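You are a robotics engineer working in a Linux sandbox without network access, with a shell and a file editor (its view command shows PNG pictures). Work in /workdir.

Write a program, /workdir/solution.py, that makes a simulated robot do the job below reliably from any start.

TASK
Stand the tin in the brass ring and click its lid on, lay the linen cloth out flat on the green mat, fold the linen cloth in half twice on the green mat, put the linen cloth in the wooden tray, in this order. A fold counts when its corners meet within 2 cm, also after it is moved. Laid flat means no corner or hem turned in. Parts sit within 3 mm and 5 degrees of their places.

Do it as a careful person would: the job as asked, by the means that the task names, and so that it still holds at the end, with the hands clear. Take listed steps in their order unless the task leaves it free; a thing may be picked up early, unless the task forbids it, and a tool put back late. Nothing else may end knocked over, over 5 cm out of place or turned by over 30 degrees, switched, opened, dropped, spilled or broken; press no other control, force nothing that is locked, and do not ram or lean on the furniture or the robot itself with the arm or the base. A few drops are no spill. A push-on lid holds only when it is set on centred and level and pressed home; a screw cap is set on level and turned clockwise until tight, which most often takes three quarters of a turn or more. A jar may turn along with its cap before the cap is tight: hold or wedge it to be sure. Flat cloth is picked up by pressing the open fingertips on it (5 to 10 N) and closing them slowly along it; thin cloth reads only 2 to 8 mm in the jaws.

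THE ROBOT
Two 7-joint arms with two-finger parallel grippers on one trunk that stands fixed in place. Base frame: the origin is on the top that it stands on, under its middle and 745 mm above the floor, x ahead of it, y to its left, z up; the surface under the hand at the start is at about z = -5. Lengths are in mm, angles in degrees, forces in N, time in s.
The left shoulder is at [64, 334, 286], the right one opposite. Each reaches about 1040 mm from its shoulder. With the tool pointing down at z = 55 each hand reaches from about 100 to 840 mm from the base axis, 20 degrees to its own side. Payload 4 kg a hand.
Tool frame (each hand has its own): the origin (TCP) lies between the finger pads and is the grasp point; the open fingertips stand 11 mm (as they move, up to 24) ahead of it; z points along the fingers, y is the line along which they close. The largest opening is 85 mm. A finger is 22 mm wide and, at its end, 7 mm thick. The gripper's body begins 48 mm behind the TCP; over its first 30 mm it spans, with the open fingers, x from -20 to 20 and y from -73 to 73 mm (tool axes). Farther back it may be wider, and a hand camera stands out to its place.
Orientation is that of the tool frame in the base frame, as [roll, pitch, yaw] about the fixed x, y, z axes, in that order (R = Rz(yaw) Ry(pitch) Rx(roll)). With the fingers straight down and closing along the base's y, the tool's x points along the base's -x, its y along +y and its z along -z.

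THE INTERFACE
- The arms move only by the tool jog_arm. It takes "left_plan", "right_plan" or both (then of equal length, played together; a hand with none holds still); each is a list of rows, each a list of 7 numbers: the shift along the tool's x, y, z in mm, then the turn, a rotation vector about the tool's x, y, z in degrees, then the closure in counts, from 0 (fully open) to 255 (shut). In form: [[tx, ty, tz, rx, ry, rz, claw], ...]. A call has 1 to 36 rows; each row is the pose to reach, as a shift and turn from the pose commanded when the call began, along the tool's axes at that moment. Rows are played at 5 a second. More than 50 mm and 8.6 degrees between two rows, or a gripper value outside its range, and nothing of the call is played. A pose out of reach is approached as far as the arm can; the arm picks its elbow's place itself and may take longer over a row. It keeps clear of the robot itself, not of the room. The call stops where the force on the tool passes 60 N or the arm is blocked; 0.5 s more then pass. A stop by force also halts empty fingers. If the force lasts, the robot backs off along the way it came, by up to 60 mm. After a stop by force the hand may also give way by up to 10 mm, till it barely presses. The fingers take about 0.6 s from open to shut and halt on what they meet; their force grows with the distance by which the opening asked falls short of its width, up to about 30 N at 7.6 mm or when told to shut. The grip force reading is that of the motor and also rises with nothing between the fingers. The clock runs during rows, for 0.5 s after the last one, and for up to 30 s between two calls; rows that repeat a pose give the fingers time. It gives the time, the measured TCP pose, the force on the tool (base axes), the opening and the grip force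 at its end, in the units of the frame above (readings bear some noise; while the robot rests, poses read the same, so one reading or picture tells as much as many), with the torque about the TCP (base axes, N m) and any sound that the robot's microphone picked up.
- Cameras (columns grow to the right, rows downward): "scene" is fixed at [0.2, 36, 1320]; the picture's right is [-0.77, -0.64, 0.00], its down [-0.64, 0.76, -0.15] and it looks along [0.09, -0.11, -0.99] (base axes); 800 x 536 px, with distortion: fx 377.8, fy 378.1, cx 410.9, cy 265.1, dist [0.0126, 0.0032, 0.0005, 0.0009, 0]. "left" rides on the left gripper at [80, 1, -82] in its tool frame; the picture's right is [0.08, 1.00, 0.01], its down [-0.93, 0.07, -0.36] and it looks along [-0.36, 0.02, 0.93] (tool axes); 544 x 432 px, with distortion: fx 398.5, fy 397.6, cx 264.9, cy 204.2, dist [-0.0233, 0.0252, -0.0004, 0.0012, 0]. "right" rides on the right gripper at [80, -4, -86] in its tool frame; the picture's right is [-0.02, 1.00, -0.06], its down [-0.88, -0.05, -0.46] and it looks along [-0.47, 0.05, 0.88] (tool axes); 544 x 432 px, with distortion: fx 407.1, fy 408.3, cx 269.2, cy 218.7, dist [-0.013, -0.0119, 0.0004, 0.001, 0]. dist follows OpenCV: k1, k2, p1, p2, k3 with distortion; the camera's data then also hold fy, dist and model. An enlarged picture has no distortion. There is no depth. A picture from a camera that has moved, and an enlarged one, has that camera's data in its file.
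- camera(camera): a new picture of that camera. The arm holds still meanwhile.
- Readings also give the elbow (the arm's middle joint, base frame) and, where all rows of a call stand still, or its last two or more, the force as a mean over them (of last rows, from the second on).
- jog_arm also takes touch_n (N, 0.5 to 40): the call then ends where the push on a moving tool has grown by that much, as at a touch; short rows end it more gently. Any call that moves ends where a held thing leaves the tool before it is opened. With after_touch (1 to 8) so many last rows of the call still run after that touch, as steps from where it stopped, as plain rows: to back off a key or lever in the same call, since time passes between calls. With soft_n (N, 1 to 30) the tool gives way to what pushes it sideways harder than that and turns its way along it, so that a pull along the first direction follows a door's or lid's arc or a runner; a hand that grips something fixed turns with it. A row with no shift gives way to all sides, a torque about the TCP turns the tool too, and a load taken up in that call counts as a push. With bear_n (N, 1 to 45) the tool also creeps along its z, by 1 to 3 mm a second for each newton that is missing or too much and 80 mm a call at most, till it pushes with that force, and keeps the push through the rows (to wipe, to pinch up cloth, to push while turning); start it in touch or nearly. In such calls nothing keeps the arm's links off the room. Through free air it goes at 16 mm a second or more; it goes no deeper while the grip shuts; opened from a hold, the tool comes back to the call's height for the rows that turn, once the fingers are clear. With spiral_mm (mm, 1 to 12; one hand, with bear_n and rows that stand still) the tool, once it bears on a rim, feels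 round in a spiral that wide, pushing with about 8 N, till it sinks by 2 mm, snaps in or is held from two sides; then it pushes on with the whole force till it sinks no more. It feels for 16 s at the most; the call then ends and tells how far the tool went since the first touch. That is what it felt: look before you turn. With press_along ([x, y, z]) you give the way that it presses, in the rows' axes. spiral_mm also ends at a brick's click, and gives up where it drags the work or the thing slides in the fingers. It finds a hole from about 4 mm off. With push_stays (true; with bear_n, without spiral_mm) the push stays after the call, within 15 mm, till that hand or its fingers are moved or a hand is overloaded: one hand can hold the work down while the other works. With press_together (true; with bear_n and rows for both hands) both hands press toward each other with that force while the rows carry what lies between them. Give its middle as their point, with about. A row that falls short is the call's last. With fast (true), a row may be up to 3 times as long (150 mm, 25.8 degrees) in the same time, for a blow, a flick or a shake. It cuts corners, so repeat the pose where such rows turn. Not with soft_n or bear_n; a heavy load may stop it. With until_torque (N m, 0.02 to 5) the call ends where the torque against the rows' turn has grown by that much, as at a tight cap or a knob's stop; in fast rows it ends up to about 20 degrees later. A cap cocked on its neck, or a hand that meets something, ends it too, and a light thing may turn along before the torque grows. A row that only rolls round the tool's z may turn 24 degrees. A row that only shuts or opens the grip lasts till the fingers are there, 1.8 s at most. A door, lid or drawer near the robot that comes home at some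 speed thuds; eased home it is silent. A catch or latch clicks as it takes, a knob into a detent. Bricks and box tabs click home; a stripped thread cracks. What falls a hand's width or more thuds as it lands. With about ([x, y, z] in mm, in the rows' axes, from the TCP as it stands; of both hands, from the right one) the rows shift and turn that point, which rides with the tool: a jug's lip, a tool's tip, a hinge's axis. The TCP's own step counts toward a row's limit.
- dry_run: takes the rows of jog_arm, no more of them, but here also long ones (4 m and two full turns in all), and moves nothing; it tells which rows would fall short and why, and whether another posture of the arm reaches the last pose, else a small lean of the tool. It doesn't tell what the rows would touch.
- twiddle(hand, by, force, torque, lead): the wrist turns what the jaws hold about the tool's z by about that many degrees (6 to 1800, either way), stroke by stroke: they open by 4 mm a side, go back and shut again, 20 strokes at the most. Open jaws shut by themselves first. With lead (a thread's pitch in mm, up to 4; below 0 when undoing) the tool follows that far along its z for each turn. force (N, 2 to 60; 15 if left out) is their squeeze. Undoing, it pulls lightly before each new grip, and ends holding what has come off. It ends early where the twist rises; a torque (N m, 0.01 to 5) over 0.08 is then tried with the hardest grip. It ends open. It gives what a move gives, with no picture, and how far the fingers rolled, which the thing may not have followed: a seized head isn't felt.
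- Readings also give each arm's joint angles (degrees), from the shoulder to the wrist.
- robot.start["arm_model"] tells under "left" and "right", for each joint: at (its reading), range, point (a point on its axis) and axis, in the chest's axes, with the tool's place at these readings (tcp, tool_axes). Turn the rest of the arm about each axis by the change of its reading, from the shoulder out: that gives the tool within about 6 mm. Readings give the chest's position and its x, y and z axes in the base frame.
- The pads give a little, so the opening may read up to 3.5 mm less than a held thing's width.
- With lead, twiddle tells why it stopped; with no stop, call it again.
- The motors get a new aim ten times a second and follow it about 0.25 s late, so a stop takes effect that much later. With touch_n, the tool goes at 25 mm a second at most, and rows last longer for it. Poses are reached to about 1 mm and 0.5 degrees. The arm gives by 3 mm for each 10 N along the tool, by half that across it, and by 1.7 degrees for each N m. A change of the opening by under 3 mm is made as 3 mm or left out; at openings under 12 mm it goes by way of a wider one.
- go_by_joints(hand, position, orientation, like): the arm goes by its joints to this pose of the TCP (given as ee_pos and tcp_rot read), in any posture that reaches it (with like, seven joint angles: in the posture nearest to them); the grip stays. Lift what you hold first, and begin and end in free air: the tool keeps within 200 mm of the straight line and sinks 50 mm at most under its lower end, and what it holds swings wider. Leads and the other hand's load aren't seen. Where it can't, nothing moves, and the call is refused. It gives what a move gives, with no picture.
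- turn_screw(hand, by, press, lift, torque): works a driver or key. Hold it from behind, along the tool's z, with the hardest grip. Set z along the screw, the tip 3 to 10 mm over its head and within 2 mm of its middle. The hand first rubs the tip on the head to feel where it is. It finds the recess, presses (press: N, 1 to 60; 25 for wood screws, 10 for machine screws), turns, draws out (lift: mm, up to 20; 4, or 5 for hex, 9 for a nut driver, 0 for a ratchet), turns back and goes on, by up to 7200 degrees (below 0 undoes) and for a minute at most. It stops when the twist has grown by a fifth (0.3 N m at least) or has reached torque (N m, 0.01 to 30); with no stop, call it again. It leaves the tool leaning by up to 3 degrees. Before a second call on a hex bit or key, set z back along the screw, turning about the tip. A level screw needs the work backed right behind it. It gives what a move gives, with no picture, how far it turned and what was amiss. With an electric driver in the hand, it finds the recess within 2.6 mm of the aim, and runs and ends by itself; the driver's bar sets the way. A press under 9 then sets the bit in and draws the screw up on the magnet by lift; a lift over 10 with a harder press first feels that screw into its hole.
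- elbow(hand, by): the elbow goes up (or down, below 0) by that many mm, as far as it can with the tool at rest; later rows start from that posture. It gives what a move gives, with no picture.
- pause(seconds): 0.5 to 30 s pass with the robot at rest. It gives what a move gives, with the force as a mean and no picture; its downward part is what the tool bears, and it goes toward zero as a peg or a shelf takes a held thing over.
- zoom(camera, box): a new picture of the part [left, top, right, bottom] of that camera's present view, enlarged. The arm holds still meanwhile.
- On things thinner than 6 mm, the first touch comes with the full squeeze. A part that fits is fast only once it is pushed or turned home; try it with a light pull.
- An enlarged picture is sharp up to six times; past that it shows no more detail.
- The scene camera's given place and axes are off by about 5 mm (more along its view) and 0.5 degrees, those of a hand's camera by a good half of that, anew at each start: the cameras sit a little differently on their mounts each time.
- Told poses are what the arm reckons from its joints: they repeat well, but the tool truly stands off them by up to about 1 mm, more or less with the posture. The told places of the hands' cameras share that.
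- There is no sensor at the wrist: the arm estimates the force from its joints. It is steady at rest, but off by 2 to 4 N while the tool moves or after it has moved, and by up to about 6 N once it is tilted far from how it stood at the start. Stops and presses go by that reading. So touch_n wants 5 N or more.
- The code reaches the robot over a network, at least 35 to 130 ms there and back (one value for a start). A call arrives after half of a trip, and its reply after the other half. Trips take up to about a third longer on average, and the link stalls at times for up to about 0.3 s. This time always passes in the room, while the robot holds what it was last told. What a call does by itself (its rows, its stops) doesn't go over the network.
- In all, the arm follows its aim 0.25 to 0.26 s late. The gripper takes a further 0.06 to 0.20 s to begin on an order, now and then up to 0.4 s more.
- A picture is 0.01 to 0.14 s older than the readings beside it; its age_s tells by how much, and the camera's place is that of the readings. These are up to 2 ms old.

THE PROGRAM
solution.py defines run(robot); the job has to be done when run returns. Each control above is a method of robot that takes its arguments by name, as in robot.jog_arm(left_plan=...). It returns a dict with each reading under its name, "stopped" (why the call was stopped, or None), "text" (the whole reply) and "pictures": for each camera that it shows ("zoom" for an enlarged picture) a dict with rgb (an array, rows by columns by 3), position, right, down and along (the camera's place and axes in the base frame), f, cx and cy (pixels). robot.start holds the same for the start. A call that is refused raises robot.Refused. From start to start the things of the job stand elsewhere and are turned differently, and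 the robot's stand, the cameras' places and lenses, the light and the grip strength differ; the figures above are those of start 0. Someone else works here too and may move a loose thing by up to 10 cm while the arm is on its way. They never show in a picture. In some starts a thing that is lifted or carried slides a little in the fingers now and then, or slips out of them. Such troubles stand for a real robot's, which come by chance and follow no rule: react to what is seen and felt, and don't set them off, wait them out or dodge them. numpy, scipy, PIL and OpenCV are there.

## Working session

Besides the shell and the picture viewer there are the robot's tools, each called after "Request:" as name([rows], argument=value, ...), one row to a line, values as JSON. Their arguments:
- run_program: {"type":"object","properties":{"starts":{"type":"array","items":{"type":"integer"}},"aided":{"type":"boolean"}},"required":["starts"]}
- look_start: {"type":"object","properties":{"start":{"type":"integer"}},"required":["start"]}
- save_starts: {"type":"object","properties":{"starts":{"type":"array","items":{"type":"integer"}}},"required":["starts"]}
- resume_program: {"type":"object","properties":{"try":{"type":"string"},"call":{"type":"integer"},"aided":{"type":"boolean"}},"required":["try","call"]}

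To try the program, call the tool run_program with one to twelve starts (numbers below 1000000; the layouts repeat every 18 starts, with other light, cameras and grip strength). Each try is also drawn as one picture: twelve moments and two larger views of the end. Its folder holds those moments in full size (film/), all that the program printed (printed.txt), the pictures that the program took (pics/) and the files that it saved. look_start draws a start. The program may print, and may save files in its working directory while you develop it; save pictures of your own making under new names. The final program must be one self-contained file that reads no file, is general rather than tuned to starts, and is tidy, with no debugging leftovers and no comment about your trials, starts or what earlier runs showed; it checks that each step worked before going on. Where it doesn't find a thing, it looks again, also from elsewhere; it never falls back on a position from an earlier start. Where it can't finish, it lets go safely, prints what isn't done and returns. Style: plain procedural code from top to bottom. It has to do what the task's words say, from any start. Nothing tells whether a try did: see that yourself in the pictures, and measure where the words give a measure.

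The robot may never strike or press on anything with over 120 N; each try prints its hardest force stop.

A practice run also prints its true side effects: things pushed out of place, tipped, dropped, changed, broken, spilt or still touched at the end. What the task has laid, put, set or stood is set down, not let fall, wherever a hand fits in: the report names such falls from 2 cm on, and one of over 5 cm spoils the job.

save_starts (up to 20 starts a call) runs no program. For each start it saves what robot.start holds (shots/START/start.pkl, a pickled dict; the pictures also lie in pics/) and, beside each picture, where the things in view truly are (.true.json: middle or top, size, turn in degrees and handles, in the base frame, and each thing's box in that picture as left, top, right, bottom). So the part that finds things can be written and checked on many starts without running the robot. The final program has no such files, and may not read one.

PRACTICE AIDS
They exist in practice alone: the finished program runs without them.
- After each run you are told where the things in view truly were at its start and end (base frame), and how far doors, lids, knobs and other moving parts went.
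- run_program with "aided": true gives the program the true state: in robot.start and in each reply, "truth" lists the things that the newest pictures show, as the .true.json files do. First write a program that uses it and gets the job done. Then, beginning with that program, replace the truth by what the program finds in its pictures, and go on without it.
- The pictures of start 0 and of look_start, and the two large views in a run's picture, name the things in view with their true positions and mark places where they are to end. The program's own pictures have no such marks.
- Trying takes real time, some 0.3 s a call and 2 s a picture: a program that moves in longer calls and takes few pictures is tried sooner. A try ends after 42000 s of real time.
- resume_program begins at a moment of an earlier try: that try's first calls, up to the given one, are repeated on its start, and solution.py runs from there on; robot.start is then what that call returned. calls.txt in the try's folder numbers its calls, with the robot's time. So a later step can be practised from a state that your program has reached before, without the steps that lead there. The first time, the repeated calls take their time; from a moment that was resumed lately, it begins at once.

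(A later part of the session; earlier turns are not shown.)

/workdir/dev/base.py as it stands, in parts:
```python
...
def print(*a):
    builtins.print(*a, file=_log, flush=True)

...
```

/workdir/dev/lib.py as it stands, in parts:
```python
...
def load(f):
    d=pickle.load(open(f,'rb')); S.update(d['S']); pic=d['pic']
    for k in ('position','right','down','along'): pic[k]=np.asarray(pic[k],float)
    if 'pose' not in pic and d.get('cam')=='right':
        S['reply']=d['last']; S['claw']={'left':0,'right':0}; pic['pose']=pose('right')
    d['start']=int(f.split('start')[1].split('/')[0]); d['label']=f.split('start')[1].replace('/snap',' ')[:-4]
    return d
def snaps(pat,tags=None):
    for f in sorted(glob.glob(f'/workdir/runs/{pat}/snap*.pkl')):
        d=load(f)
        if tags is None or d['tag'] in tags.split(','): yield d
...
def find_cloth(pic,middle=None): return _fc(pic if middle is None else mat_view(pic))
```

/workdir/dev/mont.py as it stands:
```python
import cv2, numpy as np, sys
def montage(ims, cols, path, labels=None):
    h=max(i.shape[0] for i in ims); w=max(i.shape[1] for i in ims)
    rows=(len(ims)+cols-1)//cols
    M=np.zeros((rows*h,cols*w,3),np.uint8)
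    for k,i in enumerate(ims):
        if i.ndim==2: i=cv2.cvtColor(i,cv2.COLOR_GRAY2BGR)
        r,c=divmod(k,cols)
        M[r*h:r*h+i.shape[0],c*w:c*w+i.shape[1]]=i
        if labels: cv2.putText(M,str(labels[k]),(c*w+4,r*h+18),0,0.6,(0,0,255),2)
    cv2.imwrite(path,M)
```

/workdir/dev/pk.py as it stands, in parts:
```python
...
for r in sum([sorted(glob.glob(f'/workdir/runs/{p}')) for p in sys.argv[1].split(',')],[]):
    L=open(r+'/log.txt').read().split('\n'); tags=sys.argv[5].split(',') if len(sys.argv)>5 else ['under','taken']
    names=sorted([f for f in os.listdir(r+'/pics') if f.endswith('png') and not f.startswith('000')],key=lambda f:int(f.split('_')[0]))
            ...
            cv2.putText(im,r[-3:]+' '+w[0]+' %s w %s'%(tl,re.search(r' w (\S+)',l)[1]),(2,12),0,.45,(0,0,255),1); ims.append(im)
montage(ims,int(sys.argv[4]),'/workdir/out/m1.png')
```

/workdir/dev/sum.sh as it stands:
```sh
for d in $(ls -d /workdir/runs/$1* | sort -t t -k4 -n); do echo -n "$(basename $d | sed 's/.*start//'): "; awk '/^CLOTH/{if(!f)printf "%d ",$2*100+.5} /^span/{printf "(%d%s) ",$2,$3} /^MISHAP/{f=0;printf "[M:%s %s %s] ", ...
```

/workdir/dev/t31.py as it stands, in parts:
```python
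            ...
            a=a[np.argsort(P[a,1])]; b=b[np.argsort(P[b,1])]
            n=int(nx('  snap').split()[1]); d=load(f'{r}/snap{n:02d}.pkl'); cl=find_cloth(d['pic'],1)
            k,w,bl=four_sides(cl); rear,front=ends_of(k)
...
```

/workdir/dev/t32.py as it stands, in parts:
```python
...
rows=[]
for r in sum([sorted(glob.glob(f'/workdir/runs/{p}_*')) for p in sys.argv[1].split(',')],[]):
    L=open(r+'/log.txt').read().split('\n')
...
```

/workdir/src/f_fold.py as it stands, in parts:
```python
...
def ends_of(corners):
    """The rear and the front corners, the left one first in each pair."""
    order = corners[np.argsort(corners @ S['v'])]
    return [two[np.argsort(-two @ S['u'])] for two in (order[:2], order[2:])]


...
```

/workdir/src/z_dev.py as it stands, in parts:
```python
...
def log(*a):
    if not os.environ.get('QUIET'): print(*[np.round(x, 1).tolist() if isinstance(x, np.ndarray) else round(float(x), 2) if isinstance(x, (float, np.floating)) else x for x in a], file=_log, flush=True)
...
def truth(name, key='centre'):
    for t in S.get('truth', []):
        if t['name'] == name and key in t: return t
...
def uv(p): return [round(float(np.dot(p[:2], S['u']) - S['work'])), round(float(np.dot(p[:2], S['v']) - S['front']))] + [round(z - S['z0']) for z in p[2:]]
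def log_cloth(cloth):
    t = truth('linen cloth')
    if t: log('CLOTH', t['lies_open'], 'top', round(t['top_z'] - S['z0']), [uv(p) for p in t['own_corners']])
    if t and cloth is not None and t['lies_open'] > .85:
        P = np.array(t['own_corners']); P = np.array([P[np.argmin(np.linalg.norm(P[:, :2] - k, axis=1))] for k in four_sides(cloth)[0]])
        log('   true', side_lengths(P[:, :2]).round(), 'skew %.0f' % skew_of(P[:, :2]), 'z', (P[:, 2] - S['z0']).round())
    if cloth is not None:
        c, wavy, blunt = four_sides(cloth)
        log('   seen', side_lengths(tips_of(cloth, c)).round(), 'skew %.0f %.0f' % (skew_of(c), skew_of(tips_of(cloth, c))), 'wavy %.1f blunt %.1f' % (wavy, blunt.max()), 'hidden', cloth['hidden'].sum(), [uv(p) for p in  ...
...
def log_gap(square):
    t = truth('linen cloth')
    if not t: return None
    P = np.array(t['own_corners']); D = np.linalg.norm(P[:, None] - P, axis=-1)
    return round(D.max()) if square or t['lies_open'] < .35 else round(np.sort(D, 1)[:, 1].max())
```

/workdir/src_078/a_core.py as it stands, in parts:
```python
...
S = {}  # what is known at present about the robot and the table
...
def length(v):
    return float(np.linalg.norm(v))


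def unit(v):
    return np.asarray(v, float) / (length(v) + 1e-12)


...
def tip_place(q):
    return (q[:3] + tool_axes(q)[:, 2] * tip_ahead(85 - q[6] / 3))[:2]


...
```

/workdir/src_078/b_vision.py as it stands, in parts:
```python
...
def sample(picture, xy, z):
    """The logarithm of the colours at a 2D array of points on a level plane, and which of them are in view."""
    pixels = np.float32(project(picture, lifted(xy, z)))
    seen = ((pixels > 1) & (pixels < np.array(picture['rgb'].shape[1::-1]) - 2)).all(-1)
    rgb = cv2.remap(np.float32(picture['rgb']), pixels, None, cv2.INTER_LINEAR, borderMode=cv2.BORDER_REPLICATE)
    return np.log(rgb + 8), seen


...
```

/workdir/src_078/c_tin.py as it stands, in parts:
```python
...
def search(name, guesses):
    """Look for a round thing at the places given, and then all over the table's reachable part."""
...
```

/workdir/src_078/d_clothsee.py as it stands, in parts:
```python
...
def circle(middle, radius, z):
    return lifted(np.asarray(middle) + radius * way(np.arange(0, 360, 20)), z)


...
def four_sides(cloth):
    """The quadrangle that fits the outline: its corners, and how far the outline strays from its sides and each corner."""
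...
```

```bash
cd /workdir/dev; sh sum.sh 079 | sed 's/s{unreachable} //g'; python3 t24.py 079; python3 t16.py 079; python3 t31.py 079
```

```text
180: tin spiral lid SLIP lid spiral  28 F 30 (322g) 43 (261g) 49 (391g) 44 (237g) 50 [M:cloth slipped hand] 30 (210g) 52 SH 40 (294g) 59 (273g) 73 (276I) 77 (268g) 77 (262g) 76 (299I) 95 s98 s98 s98 FOLD1 {[-4 -3] w2 b3 G36} FOLD2 {[1 -3 2 4] w2 b3 G42} {[1 0] w1 b2 G42} TRAY {[5 7 -0 13] w18 b13 G249} [M:folded cloth's meet] 27 F 31 (269g) 44 (247g) 76 (310O) 79 PB 100 PB 100 q100 FOLD1 {[-3 -0] w4 b3 G4} FOLD2 {[6 -2 -6 5] w4 b5 G8} {[-6 5] w5 b2 G9} TRAY {[-1 -1 -5 4] w6 b7 G9} t=1970 rt=3437
182: tin spiral lid SLIP lid  25 F [M:fingers got cloth] 25 F 33 (333g) 39 (254g) 33 (212g) 31 (193g) 22 (200g) 44 [M:fingers got cloth] 43 (241g) 37 (245g) 39 (243g) 30 SH 28 (229g) 44 (245g) 66 (297g) 81 (296O) 76 PB 97 s98 s97 s97 s98 q98 FOLD1 {[1 -1] w3 b4 G8} FOLD2 {[-2 -0 1 3] w3 b3 G24} {[1 -0] w2 b2 G26} TRAY {[-2 -0 -1 -2] w2 b2 G22} t=1455 rt=2505
183: tin spiral lid SLIP lid  27 F 30 (268g) 47 (255g) 64 SLIP [M:move with stopped] 29 (236g) 39 (235g) 39 (253g) 59 SH 27 (280g) 49 (291g) 74 (299O) 76 PB 97 s97 q99 FOLD1 {[-2 -2] w2 b3 G11} FOLD2 {[-2 -6 1 2] w5 b5 G17} {[2 -1] w2 b2 G17} TRAY {[1 0 -11 -0] w7 b7 G53} t=1097 rt=1891
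185: tin lid  27 F 31 (285g) 72 (305O) 66 (307I) 96 q97 FOLD1 {[-7 3] w4 b3 G18} FOLD2 {[9 2 -5 8] w7 b6 G23} [M:folded cloth's meet] 25 (171g) 69 SLIP [M:cloth was hand] 42 (259g) 43 (272g) 48 (186g) 52 SH 50 (280g) 63 (285O) 77 PB 93 s93 s94 s95 s93 s93 (311I) 99 FOLD1 {[-3 -2] w4 b6 G18} FOLD2 {[5 -0 7 6] w12 b12 G17} [M:folded cloth's meet] 26 (169g) 81 (280g) 78 (314O) 74 PB 93 s93 s93 s94 s93 q96 q97 q97 (311O) 81 PB 96 s97 s96 q96 (302I) 98 s98 s97 s97 q98 q97 FOLD1 {[-4 1] w4 b3 G13} FOLD2 {[3 -5 12 7] w4 b5 G22} [M:folded cloth's meet] 26 << RuntimeError('dev time limit')>> <<RuntimeError: dev time limit>> t=2451 rt=3614
186: tin lid  30 F 40 (244g) 66 (292I) 94 s96 s96 s96 q97 (309I) 97 q98 FOLD1 {[-1 1] w4 b4 G13} FOLD2 {[5 -0 -0 4] w3 b6 G24} {[1 3] w2 b4 G26} TRAY {[-3 0 -5 -2] w3 b3 G20} t=796 rt=1149
187: tin spiral lid  27 F 29 [M:fingers got cloth] 29 (292g) 33 (303g) 71 (307I) 90 PB 91 s92 s92 s93 s94 s93 q95 (311I) 97 s98 FOLD1 {[-0 -1] w2 b3 G9} FOLD2 {[9 -2 3 5] w3 b5 G14} [M:folded cloth's meet] 26 [M:fingers got cloth] 26 [M:cloth slipped hand] 29 (260g) 33 (251g) 31 (264g) 66 (301O) 75 PB 93 s93 s93 s93 s94 s94 s93 q96 q94 q97 FOLD1 {[1 -0] w5 b3 G27} FOLD2 {[6 -3 1 10] w3 b7 G28} [M:folded cloth's meet] 25 (180g) 81 (274g) 87 (300O) 78 PB 95 s95 s94 (307O) 81 PB 99 s98 (303g) 81 (299O) 84 PB << RuntimeError('dev time limit')>> <<RuntimeError: dev time limit>> t=2371 rt=3601
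188: tin lid spiral  31 F 36 SLIP [M:cloth was hand] 32 (374g) 60 (246g) 90 s94 s94 s94 q98 PI 71 (307O) 66 PI 90 PB 93 (304I) 98 s98 s97 q98 q98 FOLD1 {[-2 2] w3 b4 G14} FOLD2 {[3 -1 1 3] w2 b4 G18} {[0 1] w2 b4 G16} TRAY {[-3 -5 -6 -4] w6 b4 G16} t=1195 rt=1634
190: tin SLIP spiral tin <<: the tin could not be made out>> t=201 rt=147
192: tin lid  28 F 32 (255g) 47 (288g) 62 (299O) 69 PB 85 s84 (298I) 91 s93 s92 q94 q94 (307I) 95 s95 q97 FOLD1 {[-9 -2] w4 b5 G10} FOLD2 {[7 -2 1 4] w3 b5 G16} {[2 6] w2 b4 G16} TRAY {[-3 -4 -2 7] w8 b5 G10} [M:folded cloth's meet] 25 <<GiveUp: the cloth was not found>> t=1020 rt=1434
193: tin lid  26 F 29 (394g) 41 (248g) 38 (264g) 35 [M:fingers got cloth] 33 (235g) 32 SH 25 (310g) 58 (309O) 81 PB 97 s97 PB 97 s95 s96 s95 q98 FOLD1 {[2 -8] w7 b7 G8} [M:folded cloth's meet] 47 PI 35 (306g) 57 (278g) 78 (307O) 81 PB 100 FOLD1 {[-0 1] w3 b5 G15} FOLD2 {[5 0 -3 -1] w7 b7 G13} [M:folded cloth's meet] 26 [M:fingers got cloth] 24 (146g) 36 (396g) 46 (330g) 42 (244g) 85 (290I) 92 s93 s96 s96 q99 FOLD1 {[-2 3] w2 b3 G14} FOLD2 {[0 -4 -4 3] w6 b6 G24} [M:folded cloth's meet] 25 (162g) 53 (211g) 75 (296O) 82 PB 98 s98 s98 FOLD1 {[-0 1] w4 b7 G7} [M:folded cloth's meet] 51 PI << RuntimeError('dev time limit')>> <<RuntimeError: dev time limit>> t=2257 rt=3602
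195: tin lid  28 F 24 (292g) 26 (303g) 44 (252g) 60 (278g) 80 (305O) 77 PB 99 s99 s98 s99 q96 FOLD1 {[0 4] w4 b3 G6} FOLD2 REF {[-1 -3 -0 4] w2 b4 G12} {[-2 1] w2 b1 G12} TRAY {[-3 -1 -4 0] w3 b3 G10} t=902 rt=1507
197: tin lid  29 F 36 (246g) 81 (311O) 80 PB 100 FOLD1 {[-2 2] w2 b3 G8} FOLD2 {[3 5 1 2] w7 b9 G14} [M:folded cloth's meet] 26 (174g) 35 [M:fingers got cloth] 36 (190g) 28 (365g) 54 (304O) 67 (298O) 62 PB 95 s96 s96 s97 q98 FOLD1 {[-1 1] w3 b3 G13} FOLD2 {[5 1 -0 3] w1 b5 G15} {[0 4] w2 b4 G15} TRAY {[-2 -1 -6 3] w3 b3 G13} t=1178 rt=1942
079/180 60,23  24.8,18.4  [-12, -5]  2.0 2.0 3.6 2.9   -4..-3 w2  b3  t12 G36  |                  -3.. 4 w2  b3  t24 G42  |   0..13 w18 b13 t28 G249 the folded cloth's corn
079/180 60,24  21.1,16.2  [-7, -8]   2.0 10.8 3.2 4.0  -3.. 0 w4  b3  t19 G4   |                  -6.. 6 w4  b5  t19 G8   |  -5.. 4 w6  b7  t26 G9   
079/182 60,26  20.9,17.4  [-8, -2]   2.0 2.0 4.3 4.3   -1.. 1 w3  b4  t12 G8   |                  -2.. 3 w3  b3  t24 G24  |  -2.. 0 w2  b2  t28 G22  
079/183 60,13  22.9,14.3  [5, -5]    2.0 2.0 3.5 2.9   -2..-2 w2  b3  t12 G11  |                  -6.. 2 w5  b5  t17 G17  | -11.. 1 w7  b7  t45 G53  
079/185 60,37  20.2,16.8  [3, 1]     1.9 2.3           -7.. 3 w4  b3  t18 G18  |                  -5.. 9 w7  b6  t27 G23  the folded cloth's corn
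079/185 60,36  17.6,20.9  [-2, 1]    1.9 2.7           -3..-2 w4  b6  t18 G18  |                   0.. 7 w12 b12 t23 G17  the folded cloth's corn
079/185 60,37  24.5,16.3  [6, 7]     1.9 6.1           -4.. 1 w4  b3  t15 G13  |                  -5..12 w4  b5  t19 G22  the folded cloth's corn
079/186 60,19  18.2,13.9  [-5, -4]   1.9 4.1 2.7 4.9   -1.. 1 w4  b4  t17 G13  |                   0.. 5 w3  b6  t21 G24  |  -5.. 0 w3  b3  t27 G20  
079/187 60,33  21.1,18.0  [6, 12]    2.0 2.4           -1.. 0 w2  b3  t16 G9   |                  -2.. 9 w3  b5  t24 G14  the folded cloth's corn
079/187 60,32  21.7,21.2  [18, 2]    2.0 2.0            0.. 1 w5  b3  t19 G27  |                  -3..10 w3  b7  t24 G28  the folded cloth's corn
079/188 60,37  23.4,22.0  [-12, -1]  2.4 1.9 4.0 4.0   -2.. 2 w3  b4  t15 G14  |                  -1.. 3 w2  b4  t24 G18  |  -6..-3 w6  b4  t27 G16  
079/192 60,37  19.7,23.7  [0, 1]     2.4 2.1 3.6 6.3   -9..-2 w4  b5  t25 G10  |                  -2.. 7 w3  b5  t27 G16  |  -4.. 7 w8  b5  t33 G10  the folded cloth's corn
079/193                                                -8.. 2 w7  b7  t19 G8   |                  the folded cloth's corn
079/193 60,37  28.2,18.1  [-2, -11]  2.0 2.9            0.. 1 w3  b5  t16 G15  |                  -3.. 5 w7  b7  t18 G13  the folded cloth's corn
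079/193 60,37  25.8,18.2  [-9, -11]  2.0 2.4           -2.. 3 w2  b3  t15 G14  |                  -4.. 3 w6  b6  t19 G24  the folded cloth's corn
079/193                                                 0.. 1 w4  b7  t14 G7   |                  the folded cloth's corn
079/195 60,21  19.1,15.9  [-10, -14] 2.1 2.1 2.7 3.6    0.. 4 w4  b3  t12 G6   |                  -3.. 4 w2  b4  t13 G12  |  -4.. 0 w3  b3  t23 G10  
079/197 45,16  21.2,14.6  [-11, -6]  2.0 2.0           -2.. 2 w2  b3  t12 G8   |                   1.. 5 w7  b9  t17 G14  the folded cloth's corn
079/197 45,16  22.7,15.2  [-7, 2]    2.0 2.0 3.2 3.6   -1.. 1 w3  b3  t15 G13  |                   0.. 5 w1  b5  t21 G15  |  -6.. 3 w3  b3  t27 G13  
 180 | under top  -1,  2 | taken low   1,  2 top-tip  -2, 15 | down low   1,  2 top-tip  -2,  0 z 28 | end low   2,  2 top-tip   4,-24 top-low   0,  4
 180 | under top   0,  0 | taken low  -3,  7 top-tip  10, 14 | down low  -2,  8 top-tip  10,  0 z 28 | end low  -2,  8 top-tip  14,-24 top-low   1, -4
 182 | under top   0, -2 | taken low   1,  2 top-tip  16, 14 | down low   0, -2 top-tip  18,  1 z 32 | end low   0, -7 top-tip  16,-31 top-low   0,  2
 183 | under top  -1, -2 | taken low   0,  0 top-tip  18, 14 | down low   0,  0 top-tip  16,  2 z 27 | end low   2, -2 top-tip  18,-22 top-low   3, 12
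 185 | under top  -3, -1 | taken low  -6,  8 top-tip   2, 17 | down low  -4,  6 top-tip   2,  0 z 32 | end low  -4,  6 top-tip   5,-30 top-low  -4,-12
 185 | under top   0,  0 | taken low  -6,  7 top-tip  15,  8 | down low -18, -4 top-tip  14,  1 z 20 | end low -12, -4 top-tip   8,-26 top-low   8, -2
 185 | under top   0, -2 | taken low   2,  6 top-tip  16, 16 | down low  -1,  6 top-tip  16,  0 z 32 | end low   1,  2 top-tip  20,-44 top-low   7,-15
 186 | under top   0,  0 | taken low   0,  0 top-tip  17, 12 | down low  -2, -5 top-tip  17,  0 z 27 | end low  -2, -6 top-tip  16,-22 top-low   2, 10
 187 | under top   0, -4 | taken low   1,  4 top-tip  14, 13 | down low   0,  0 top-tip  15,  0 z 29 | end low   0,  0 top-tip  14,-26 top-low  -2,  1
 187 | under top   0, -4 | taken low   0,  0 top-tip  14, 14 | down low   5,-12 top-tip  14,  0 z 32 | end low   8,-14 top-tip  18,-28 top-low   4,  3
 188 | under top   0,  0 | taken low   1,  4 top-tip  14, 15 | down low   0,  2 top-tip  16,  0 z 30 | end low   2,  2 top-tip  20,-24 top-low  -1,  6
 192 | under top   0, -1 | taken low   2,  4 top-tip  18, 14 | down low   0, -4 top-tip  18,  0 z 30 | end low   0, -4 top-tip  20,-26 top-low   5,  4
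 193 | under top  -1,  0 | taken low  -2,  4 top-tip   6, 15 | down low   1,  4 top-tip   6,  0 z 30 | end low   0,  4 top-tip  12,-30 top-low  -2, -1
 193 | under top   0,  0 | taken low   0,  6 top-tip   4, 18 | down low   1,  9 top-tip   4,  0 z 34 | end low   4,  8 top-tip   9,-36 top-low  -9,-15
 195 | under top   2,  3 | taken low   0,  0 top-tip  10, 15 | down low   0, -1 top-tip  11,  0 z 30 | end low   1, -1 top-tip  14,-28 top-low  -6,  2
 197 | under top  -2,  0 | taken low  -7, 11 top-tip  13, 10 | down low  -9,  8 top-tip  14,  4 z 31 | end low  -9,  7 top-tip  16,-32 top-low   5, -6
 197 | under top  -2, -4 | taken low  -2,  8 top-tip  11, 12 | down low  -3,  5 top-tip  10,  2 z 32 | end low  -4,  4 top-tip  11,-34 top-low   0, -6
079/180 rear [36  2  5] front [32  8  7] len 335 329 sq 3 | [329.0, 331.0, 330.0, 336.0] skew 3 | [334.0, 331.0, 334.0, 344.0] skew 0 2 wavy 6.3 blunt 3.7
079/180 rear [ 3 -2  1] front [4 0 1] len 336 334 sq 2 | [334.0, 337.0, 333.0, 334.0] skew 4 | [344.0, 343.0, 339.0, 339.0] skew 2 -2 wavy 3.9 blunt 3.7
079/182 rear [6 5 0] front [2 0 6] len 328 333 sq 2 | [328.0, 328.0, 332.0, 329.0] skew -1 | [330.0, 334.0, 336.0, 335.0] skew 4 -2 wavy 6.0 blunt 4.3
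079/183 rear [1 6 1] front [ 5  0 10] len 331 338 sq -0 | [337.0, 329.0, 333.0, 336.0] skew -1 | [337.0, 336.0, 335.0, 337.0] skew 6 -3 wavy 4.6 blunt 3.9
079/185 rear [ 6  3 15] front [18 -1  2] len 330 334 sq 2 | [331.0, 331.0, 325.0, 334.0] skew 1 | [334.0, 339.0, 331.0, 338.0] skew -8 -3 wavy 6.9 blunt 4.5
079/185 rear [-1 -2  0] front [18  2  3] len 327 324 sq 7 | [332.0, 330.0, 331.0, 330.0] skew 0 | [336.0, 337.0, 334.0, 332.0] skew -2 -5 wavy 6.0 blunt 4.7
079/185 rear [ 4  5 11] front [2 1 1] len 328 332 sq -3 | [331.0, 327.0, 324.0, 330.0] skew 3 | [334.0, 330.0, 327.0, 335.0] skew 6 -1 wavy 4.5 blunt 6.6
079/186 rear [12  5  3] front [-2  5  1] len 333 332 sq 2 | [333.0, 333.0, 332.0, 336.0] skew -1 | [334.0, 335.0, 336.0, 338.0] skew 2 1 wavy 8.8 blunt 3.3
079/187 rear [ 2 -2  0] front [6 2 6] len 335 331 sq 2 | [318.0, 335.0, 328.0, 331.0] skew -9 | [330.0, 338.0, 330.0, 335.0] skew -8 -4 wavy 3.4 blunt 3.8
079/187 rear [ 19 -20   0] front [  6 -10  16] len 330 319 sq 8 | [321.0, 327.0, 320.0, 334.0] skew 4 | [329.0, 335.0, 329.0, 339.0] skew 0 7 wavy 4.4 blunt 3.7
079/188 rear [5 4 3] front [ 6  6 11] len 334 332 sq 2 | [334.0, 333.0, 336.0, 336.0] skew -5 | [336.0, 336.0, 340.0, 338.0] skew -6 -2 wavy 5.0 blunt 4.4
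079/192 rear [8 5 0] front [3 2 1] len 333 336 sq 11 | [327.0, 332.0, 327.0, 333.0] skew -0 | [328.0, 334.0, 331.0, 337.0] skew 0 -5 wavy 8.9 blunt 3.1
079/193 rear [2 0 0] front [-2 -1  7] len 328 329 sq -3 | [330.0, 329.0, 332.0, 334.0] skew -3 | [337.0, 334.0, 336.0, 340.0] skew -3 2 wavy 5.8 blunt 1.9
079/193 rear [0 0 2] front [ 8 -9  9] len 324 334 sq -1 | [333.0, 321.0, 333.0, 335.0] skew 3 | [337.0, 330.0, 337.0, 336.0] skew 1 5 wavy 4.5 blunt 4.2
079/193 rear [ 8 -4  6] front [12 -4  2] len 331 331 sq 2 | [331.0, 330.0, 331.0, 332.0] skew 4 | [334.0, 335.0, 334.0, 335.0] skew 5 3 wavy 4.9 blunt 3.4
079/193 rear [6 4 0] front [2 1 7] len 332 335 sq -1 | [333.0, 328.0, 334.0, 335.0] skew 1 | [336.0, 339.0, 337.0, 337.0] skew 0 4 wavy 3.0 blunt 5.1
079/195 rear [-1 -2  6] front [ 3 -1  4] len 329 328 sq 4 | [333.0, 327.0, 331.0, 336.0] skew 6 | [336.0, 329.0, 334.0, 338.0] skew 8 6 wavy 5.2 blunt 1.7
079/197 rear [0 0 1] front [6 2 5] len 331 330 sq -0 | [335.0, 330.0, 335.0, 332.0] skew -1 | [338.0, 335.0, 340.0, 338.0] skew -2 -1 wavy 6.3 blunt 2.8
079/197 rear [12  2  3] front [7 6 9] len 335 330 sq 0 | [326.0, 332.0, 332.0, 331.0] skew 0 | [329.0, 335.0, 336.0, 336.0] skew 6 2 wavy 4.1 blunt 4.1
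[5. 2. 1. 6. 1. 6. 0. 0.] [8.5 5.7 4.  7.9 4.4 4.  3.5 4.6]
[[ 1.   -0.18  0.1   0.55  0.26  0.24  0.22  0.02]
 [-0.18  1.    0.19 -0.09  0.62 -0.44 -0.29  0.07]
 [ 0.1   0.19  1.    0.33  0.04 -0.38  0.34  0.01]
 [ 0.55 -0.09  0.33  1.    0.2   0.01  0.2  -0.24]
 [ 0.26  0.62  0.04  0.2   1.   -0.28 -0.4  -0.1 ]
 [ 0.24 -0.44 -0.38  0.01 -0.28  1.   -0.14 -0.09]
 [ 0.22 -0.29  0.34  0.2  -0.4  -0.14  1.    0.62]
 [ 0.02  0.07  0.01 -0.24 -0.1  -0.09  0.62  1.  ]]
```

```bash
cd /workdir/dev; grep -n "4.8" ../src/f_fold.py; cat > t34.py <<'E'
import os; os.environ['QUIET']='1'
from lib import *
import re
A=[];ims=[]
for r in sum([sorted(glob.glob(f'/workdir/runs/{p}_*')) for p in sys.argv[1].split(',')],[]):
    L=open(r+'/log.txt').read().split('\n')
    for i,l in enumerate(L):
        if l.startswith('FOLD1'):
            nx=lambda s:[x for x in L[i:] if x.startswith(s)][0]
            pv=lambda s:[x for x in L[:i] if x.startswith(s)][-1]
            Q=lambda l:np.array(eval(l[l.index('['):l.index(']')+1]))
            c=nx('CLOTH'); P=np.array(eval(c[c.index('[['):]),float)
            c=pv('CLOTH'); P0=np.array(eval(c[c.index('[['):]),float)
            o=np.argsort(P0[:,1]); a,b=o[:2],o[2:]
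            a=a[np.argsort(P[a,1])]; b=b[np.argsort(P[b,1])]
            n=int(nx('  snap').split()[1]); d=load(f'{r}/snap{n:02d}.pkl'); cl=find_cloth(d['pic'],1)
            k,w,bl=four_sides(cl); ends=ends_of(k); s=r[-12:].replace('_start','/')[-7:]; row=[]
            for j,h in enumerate('rl'):
                t=np.array(uv(tip_place(Q(pv('pinch '+h))))); dirn=unit(P0[b[j],:2]-P0[a[j],:2])
                lr,lf=(t-P0[a[j],:2])@dirn,(P0[b[j],:2]-t)@dirn
                f=np.array(uv(ends[j][1]))
                s+=' | %s before %3.0f %3.0f after %3.0f %3.0f w %s'%(h,lr,lf,length(P[a[j],:2]-f),length(P[b[j],:2]-f),re.search(r' w (\S+)',pv('pinch '+h))[1])
                row+=[lr,lf,length(P[a[j],:2]-f),length(P[b[j],:2]-f)]
            print(s); A.append(row)
            t=np.arange(-190,190,1.); grid=k.mean(0)+t[None,80:-80,None]*-S['u']+t[:,None,None]*-S['v']
            col,_=sample(d['pic'],grid,S['z0']+3); im=np.exp(col)-8; im=np.uint8(np.clip((np.maximum(im,0)/np.percentile(im,97,axis=(0,1)))**2*250,0,255))[...,::-1].copy()
            for j,p in enumerate(truth('linen cloth')['own_corners']): cv2.circle(im,(int(110-(p[:2]-k.mean(0))@S['u']),int(190-(p[:2]-k.mean(0))@S['v'])),2,(0,0,255) if j in a else (255,0,0),1)
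            cv2.putText(im,s[:7],(2,12),0,.42,(0,0,255),1); ims.append(im)
print(np.median(A,0).round(1)); montage(ims[:27],9,'/workdir/out/m1.png')
E
python3 t34.py 078 | tail -1; python3 t34.py 079
```

```text
129:    middle = (left + right) / 2 + way(axis + 90) * 4.8  # the half that comes to lie underneath loses a little in the fold
[164.9 165.8 165.1 159.1 163.8 167.  169.4 164. ]
079/180 | r before 163 167 after 163 127 w 2.0 | l before 163 166 after 164 131 w 2.0
079/180 | r before 163 170 after 164 161 w 2.3 | l before 160 173 after 166 162 w 2.3
079/182 | r before 165 167 after 166 160 w 2.0 | l before 161 167 after 168 166 w 2.0
079/183 | r before 163 170 after 163 161 w 2.3 | l before 167 170 after 170 166 w 2.0
079/185 | r before 162 164 after 158 152 w 2.3 | l before 156 176 after 168 151 w 2.3
079/185 | r before 160 171 after 160 161 w 2.3 | l before 161 171 after 172 154 w 2.3
079/185 | r before 156 168 after 157 152 w 2.3 | l before 160 171 after 169 167 w 1.9
079/186 | r before 164 168 after 167 155 w 1.9 | l before 162 172 after 167 168 w 2.4
079/187 | r before 161 167 after 166 164 w 2.4 | l before 157 160 after 166 159 w 2.0
079/187 | r before 155 165 after 161 143 w 2.4 | l before 155 166 after 163 159 w 2.0
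079/188 | r before 166 169 after 167 162 w 3.2 | l before 165 168 after 174 167 w 1.9
079/192 | r before 162 165 after 157 149 w 3.3 | l before 159 168 after 167 163 w 2.4
079/193 | r before 162 170 after 163 161 w 2.0 | l before 158 172 after 139 141 w 1.5
079/193 | r before 161 172 after 161 161 w 2.0 | l before 160 173 after 163 157 w 2.0
079/193 | r before 161 170 after 164 156 w 2.0 | l before 159 171 after 166 155 w 2.0
079/193 | r before 164 170 after 163 157 w 2.0 | l before 161 173 after 165 162 w 2.0
079/195 | r before 161 170 after 161 162 w 2.1 | l before 163 169 after 165 162 w 2.4
079/197 | r before 165 170 after 167 167 w 2.4 | l before 166 169 after 173 167 w 2.4
079/197 | r before 166 166 after 167 155 w 2.0 | l before 162 165 after 167 159 w 2.4
[161.8 169.  163.2 160.1 160.7 169.7 166.5 161.8]
```

View /workdir/out/m1.png

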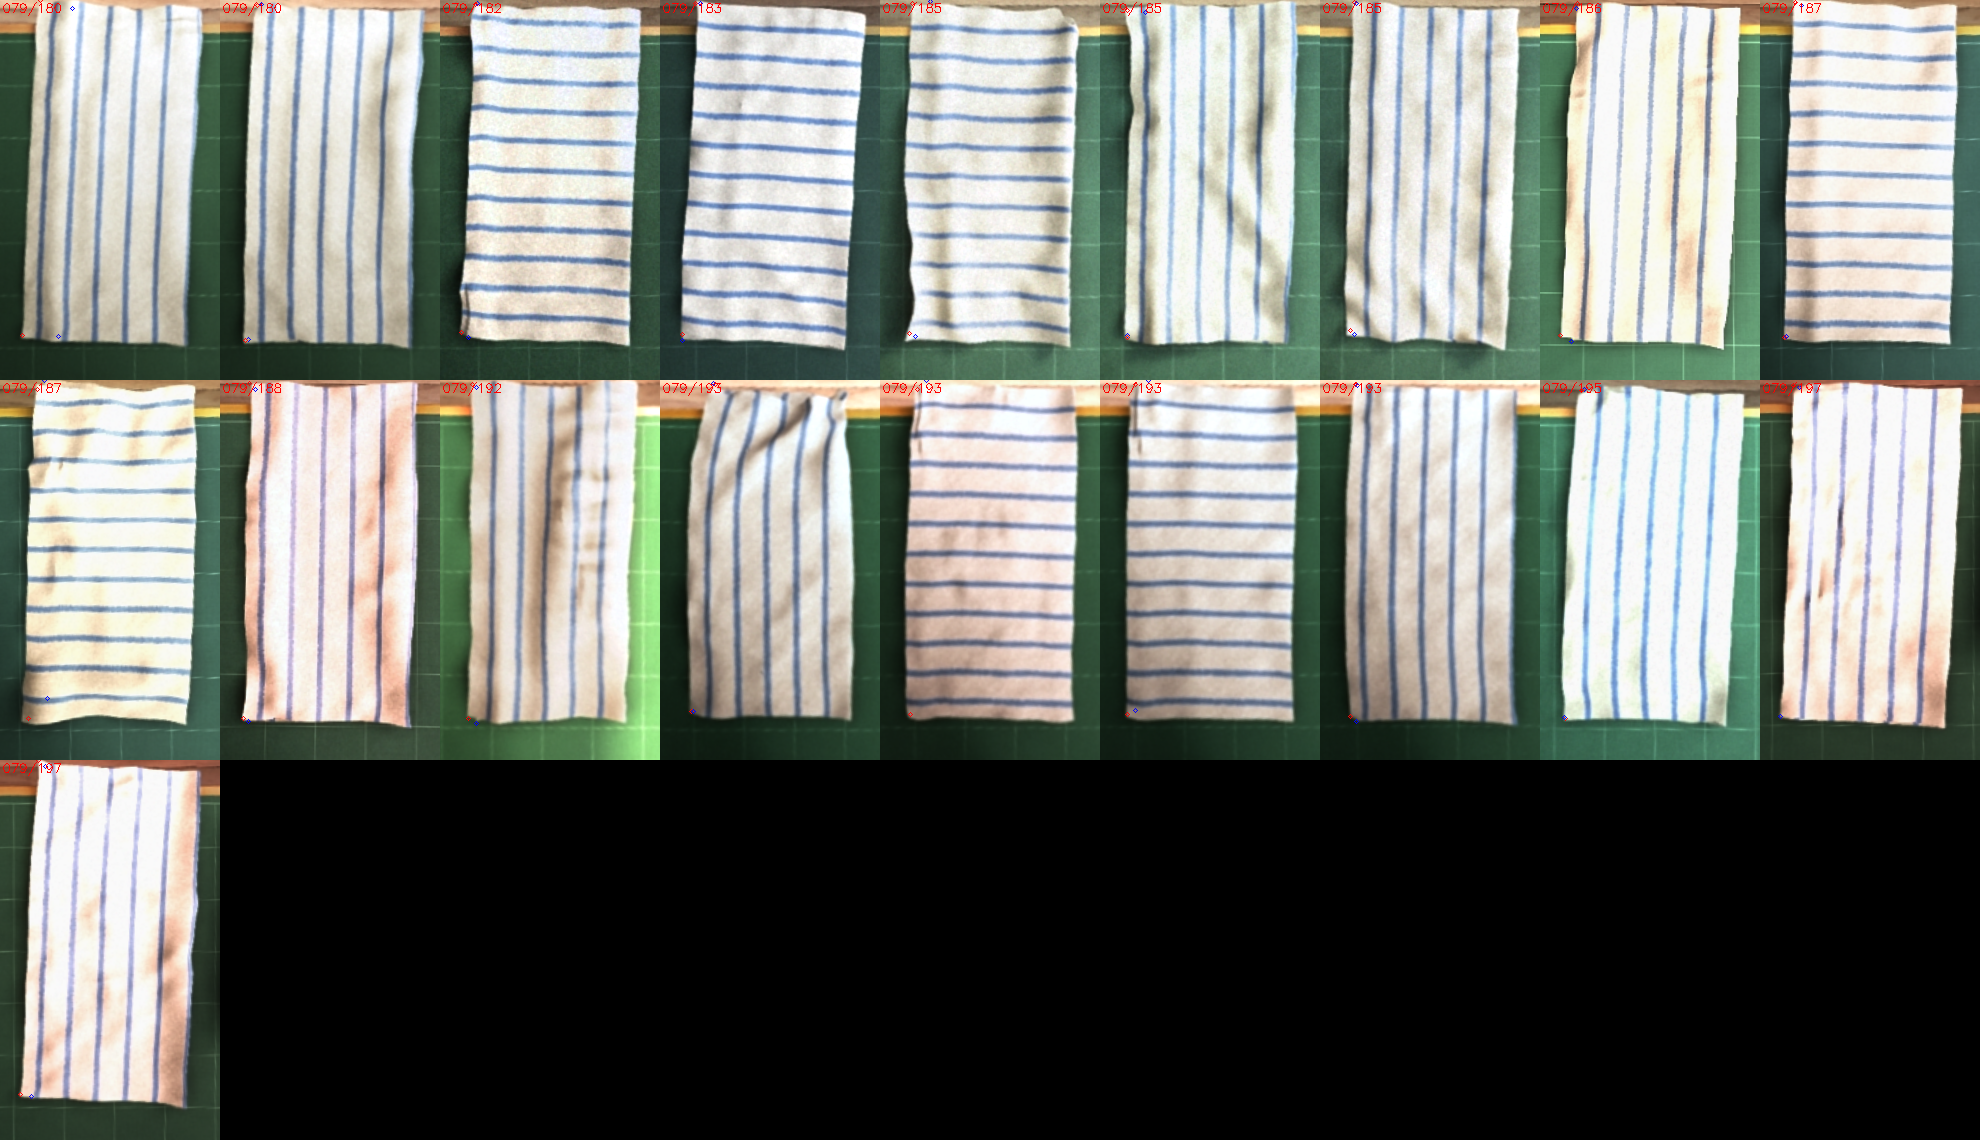

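```bash
cd /workdir/dev; cat > t35.py <<'E'
# t35.py runs : per attempt a row of plan views: flat, fold1, fold2, slid, tray (with true corners)
import os; os.environ['QUIET']='1'
from lib import *
ims=[]; W=int(sys.argv[2]); stages=sys.argv[3].split(',')
def pv(r,n,R,lab):
    d=load(f'{r}/snap{n:02d}.pkl'); T=truth('linen cloth'); c=np.array(T['centre'][:2]); t=np.linspace(-R,R,W)
    col,_=sample(d['pic'],c+t[None,:,None]*-S['u']+t[:,None,None]*-S['v'],S['z0']+6); im=np.exp(col)-8
    im=np.uint8(np.clip((np.maximum(im,0)/np.percentile(im,97,axis=(0,1)))**2*250,0,255))[...,::-1].copy()
    for p in T['own_corners']: cv2.circle(im,(int((R-(p[:2]-c)@S['u'])*W/2/R),int((R-(p[:2]-c)@S['v'])*W/2/R)),2,(0,0,255),1)
    cv2.putText(im,d['label']+' '+lab+' G%s z %s'%(log_gap(R<150),[round(p[2]-S['z0']) for p in T['own_corners']]),(2,12),0,.42,(0,0,255),1); return im
for part in sys.argv[1].split():
  pat,_,which=part.partition('#')
  for r in sorted(glob.glob(f'/workdir/runs/{pat}')):
    L=open(r+'/log.txt').read().split('\n'); k=0
    for i,l in enumerate(L):
        nx=lambda:int([x for x in L[i:] if x.startswith('  snap')][0].split()[1])
        k+=l.startswith('FOLD1')
        if which and str(k) not in which: continue
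        if l.startswith('FOLD1') and 'flat' in stages: ims.append(pv(r,nx()-1,200,'flat'))
        for s,key,R in (('one','FOLD1',200),('two','FOLD2',110),('slid','pushed',110),('tray','TRAY',110)):
            if l.startswith(key) and s in stages: ims.append(pv(r,nx(),R,s))
montage(ims,int(sys.argv[4]),'/workdir/out/m1.png')
E
python3 t35.py '079*182 079*183 079*186 079*180#1' 380 flat,one,two,slid,tray 5
```

```text
(no output)
```

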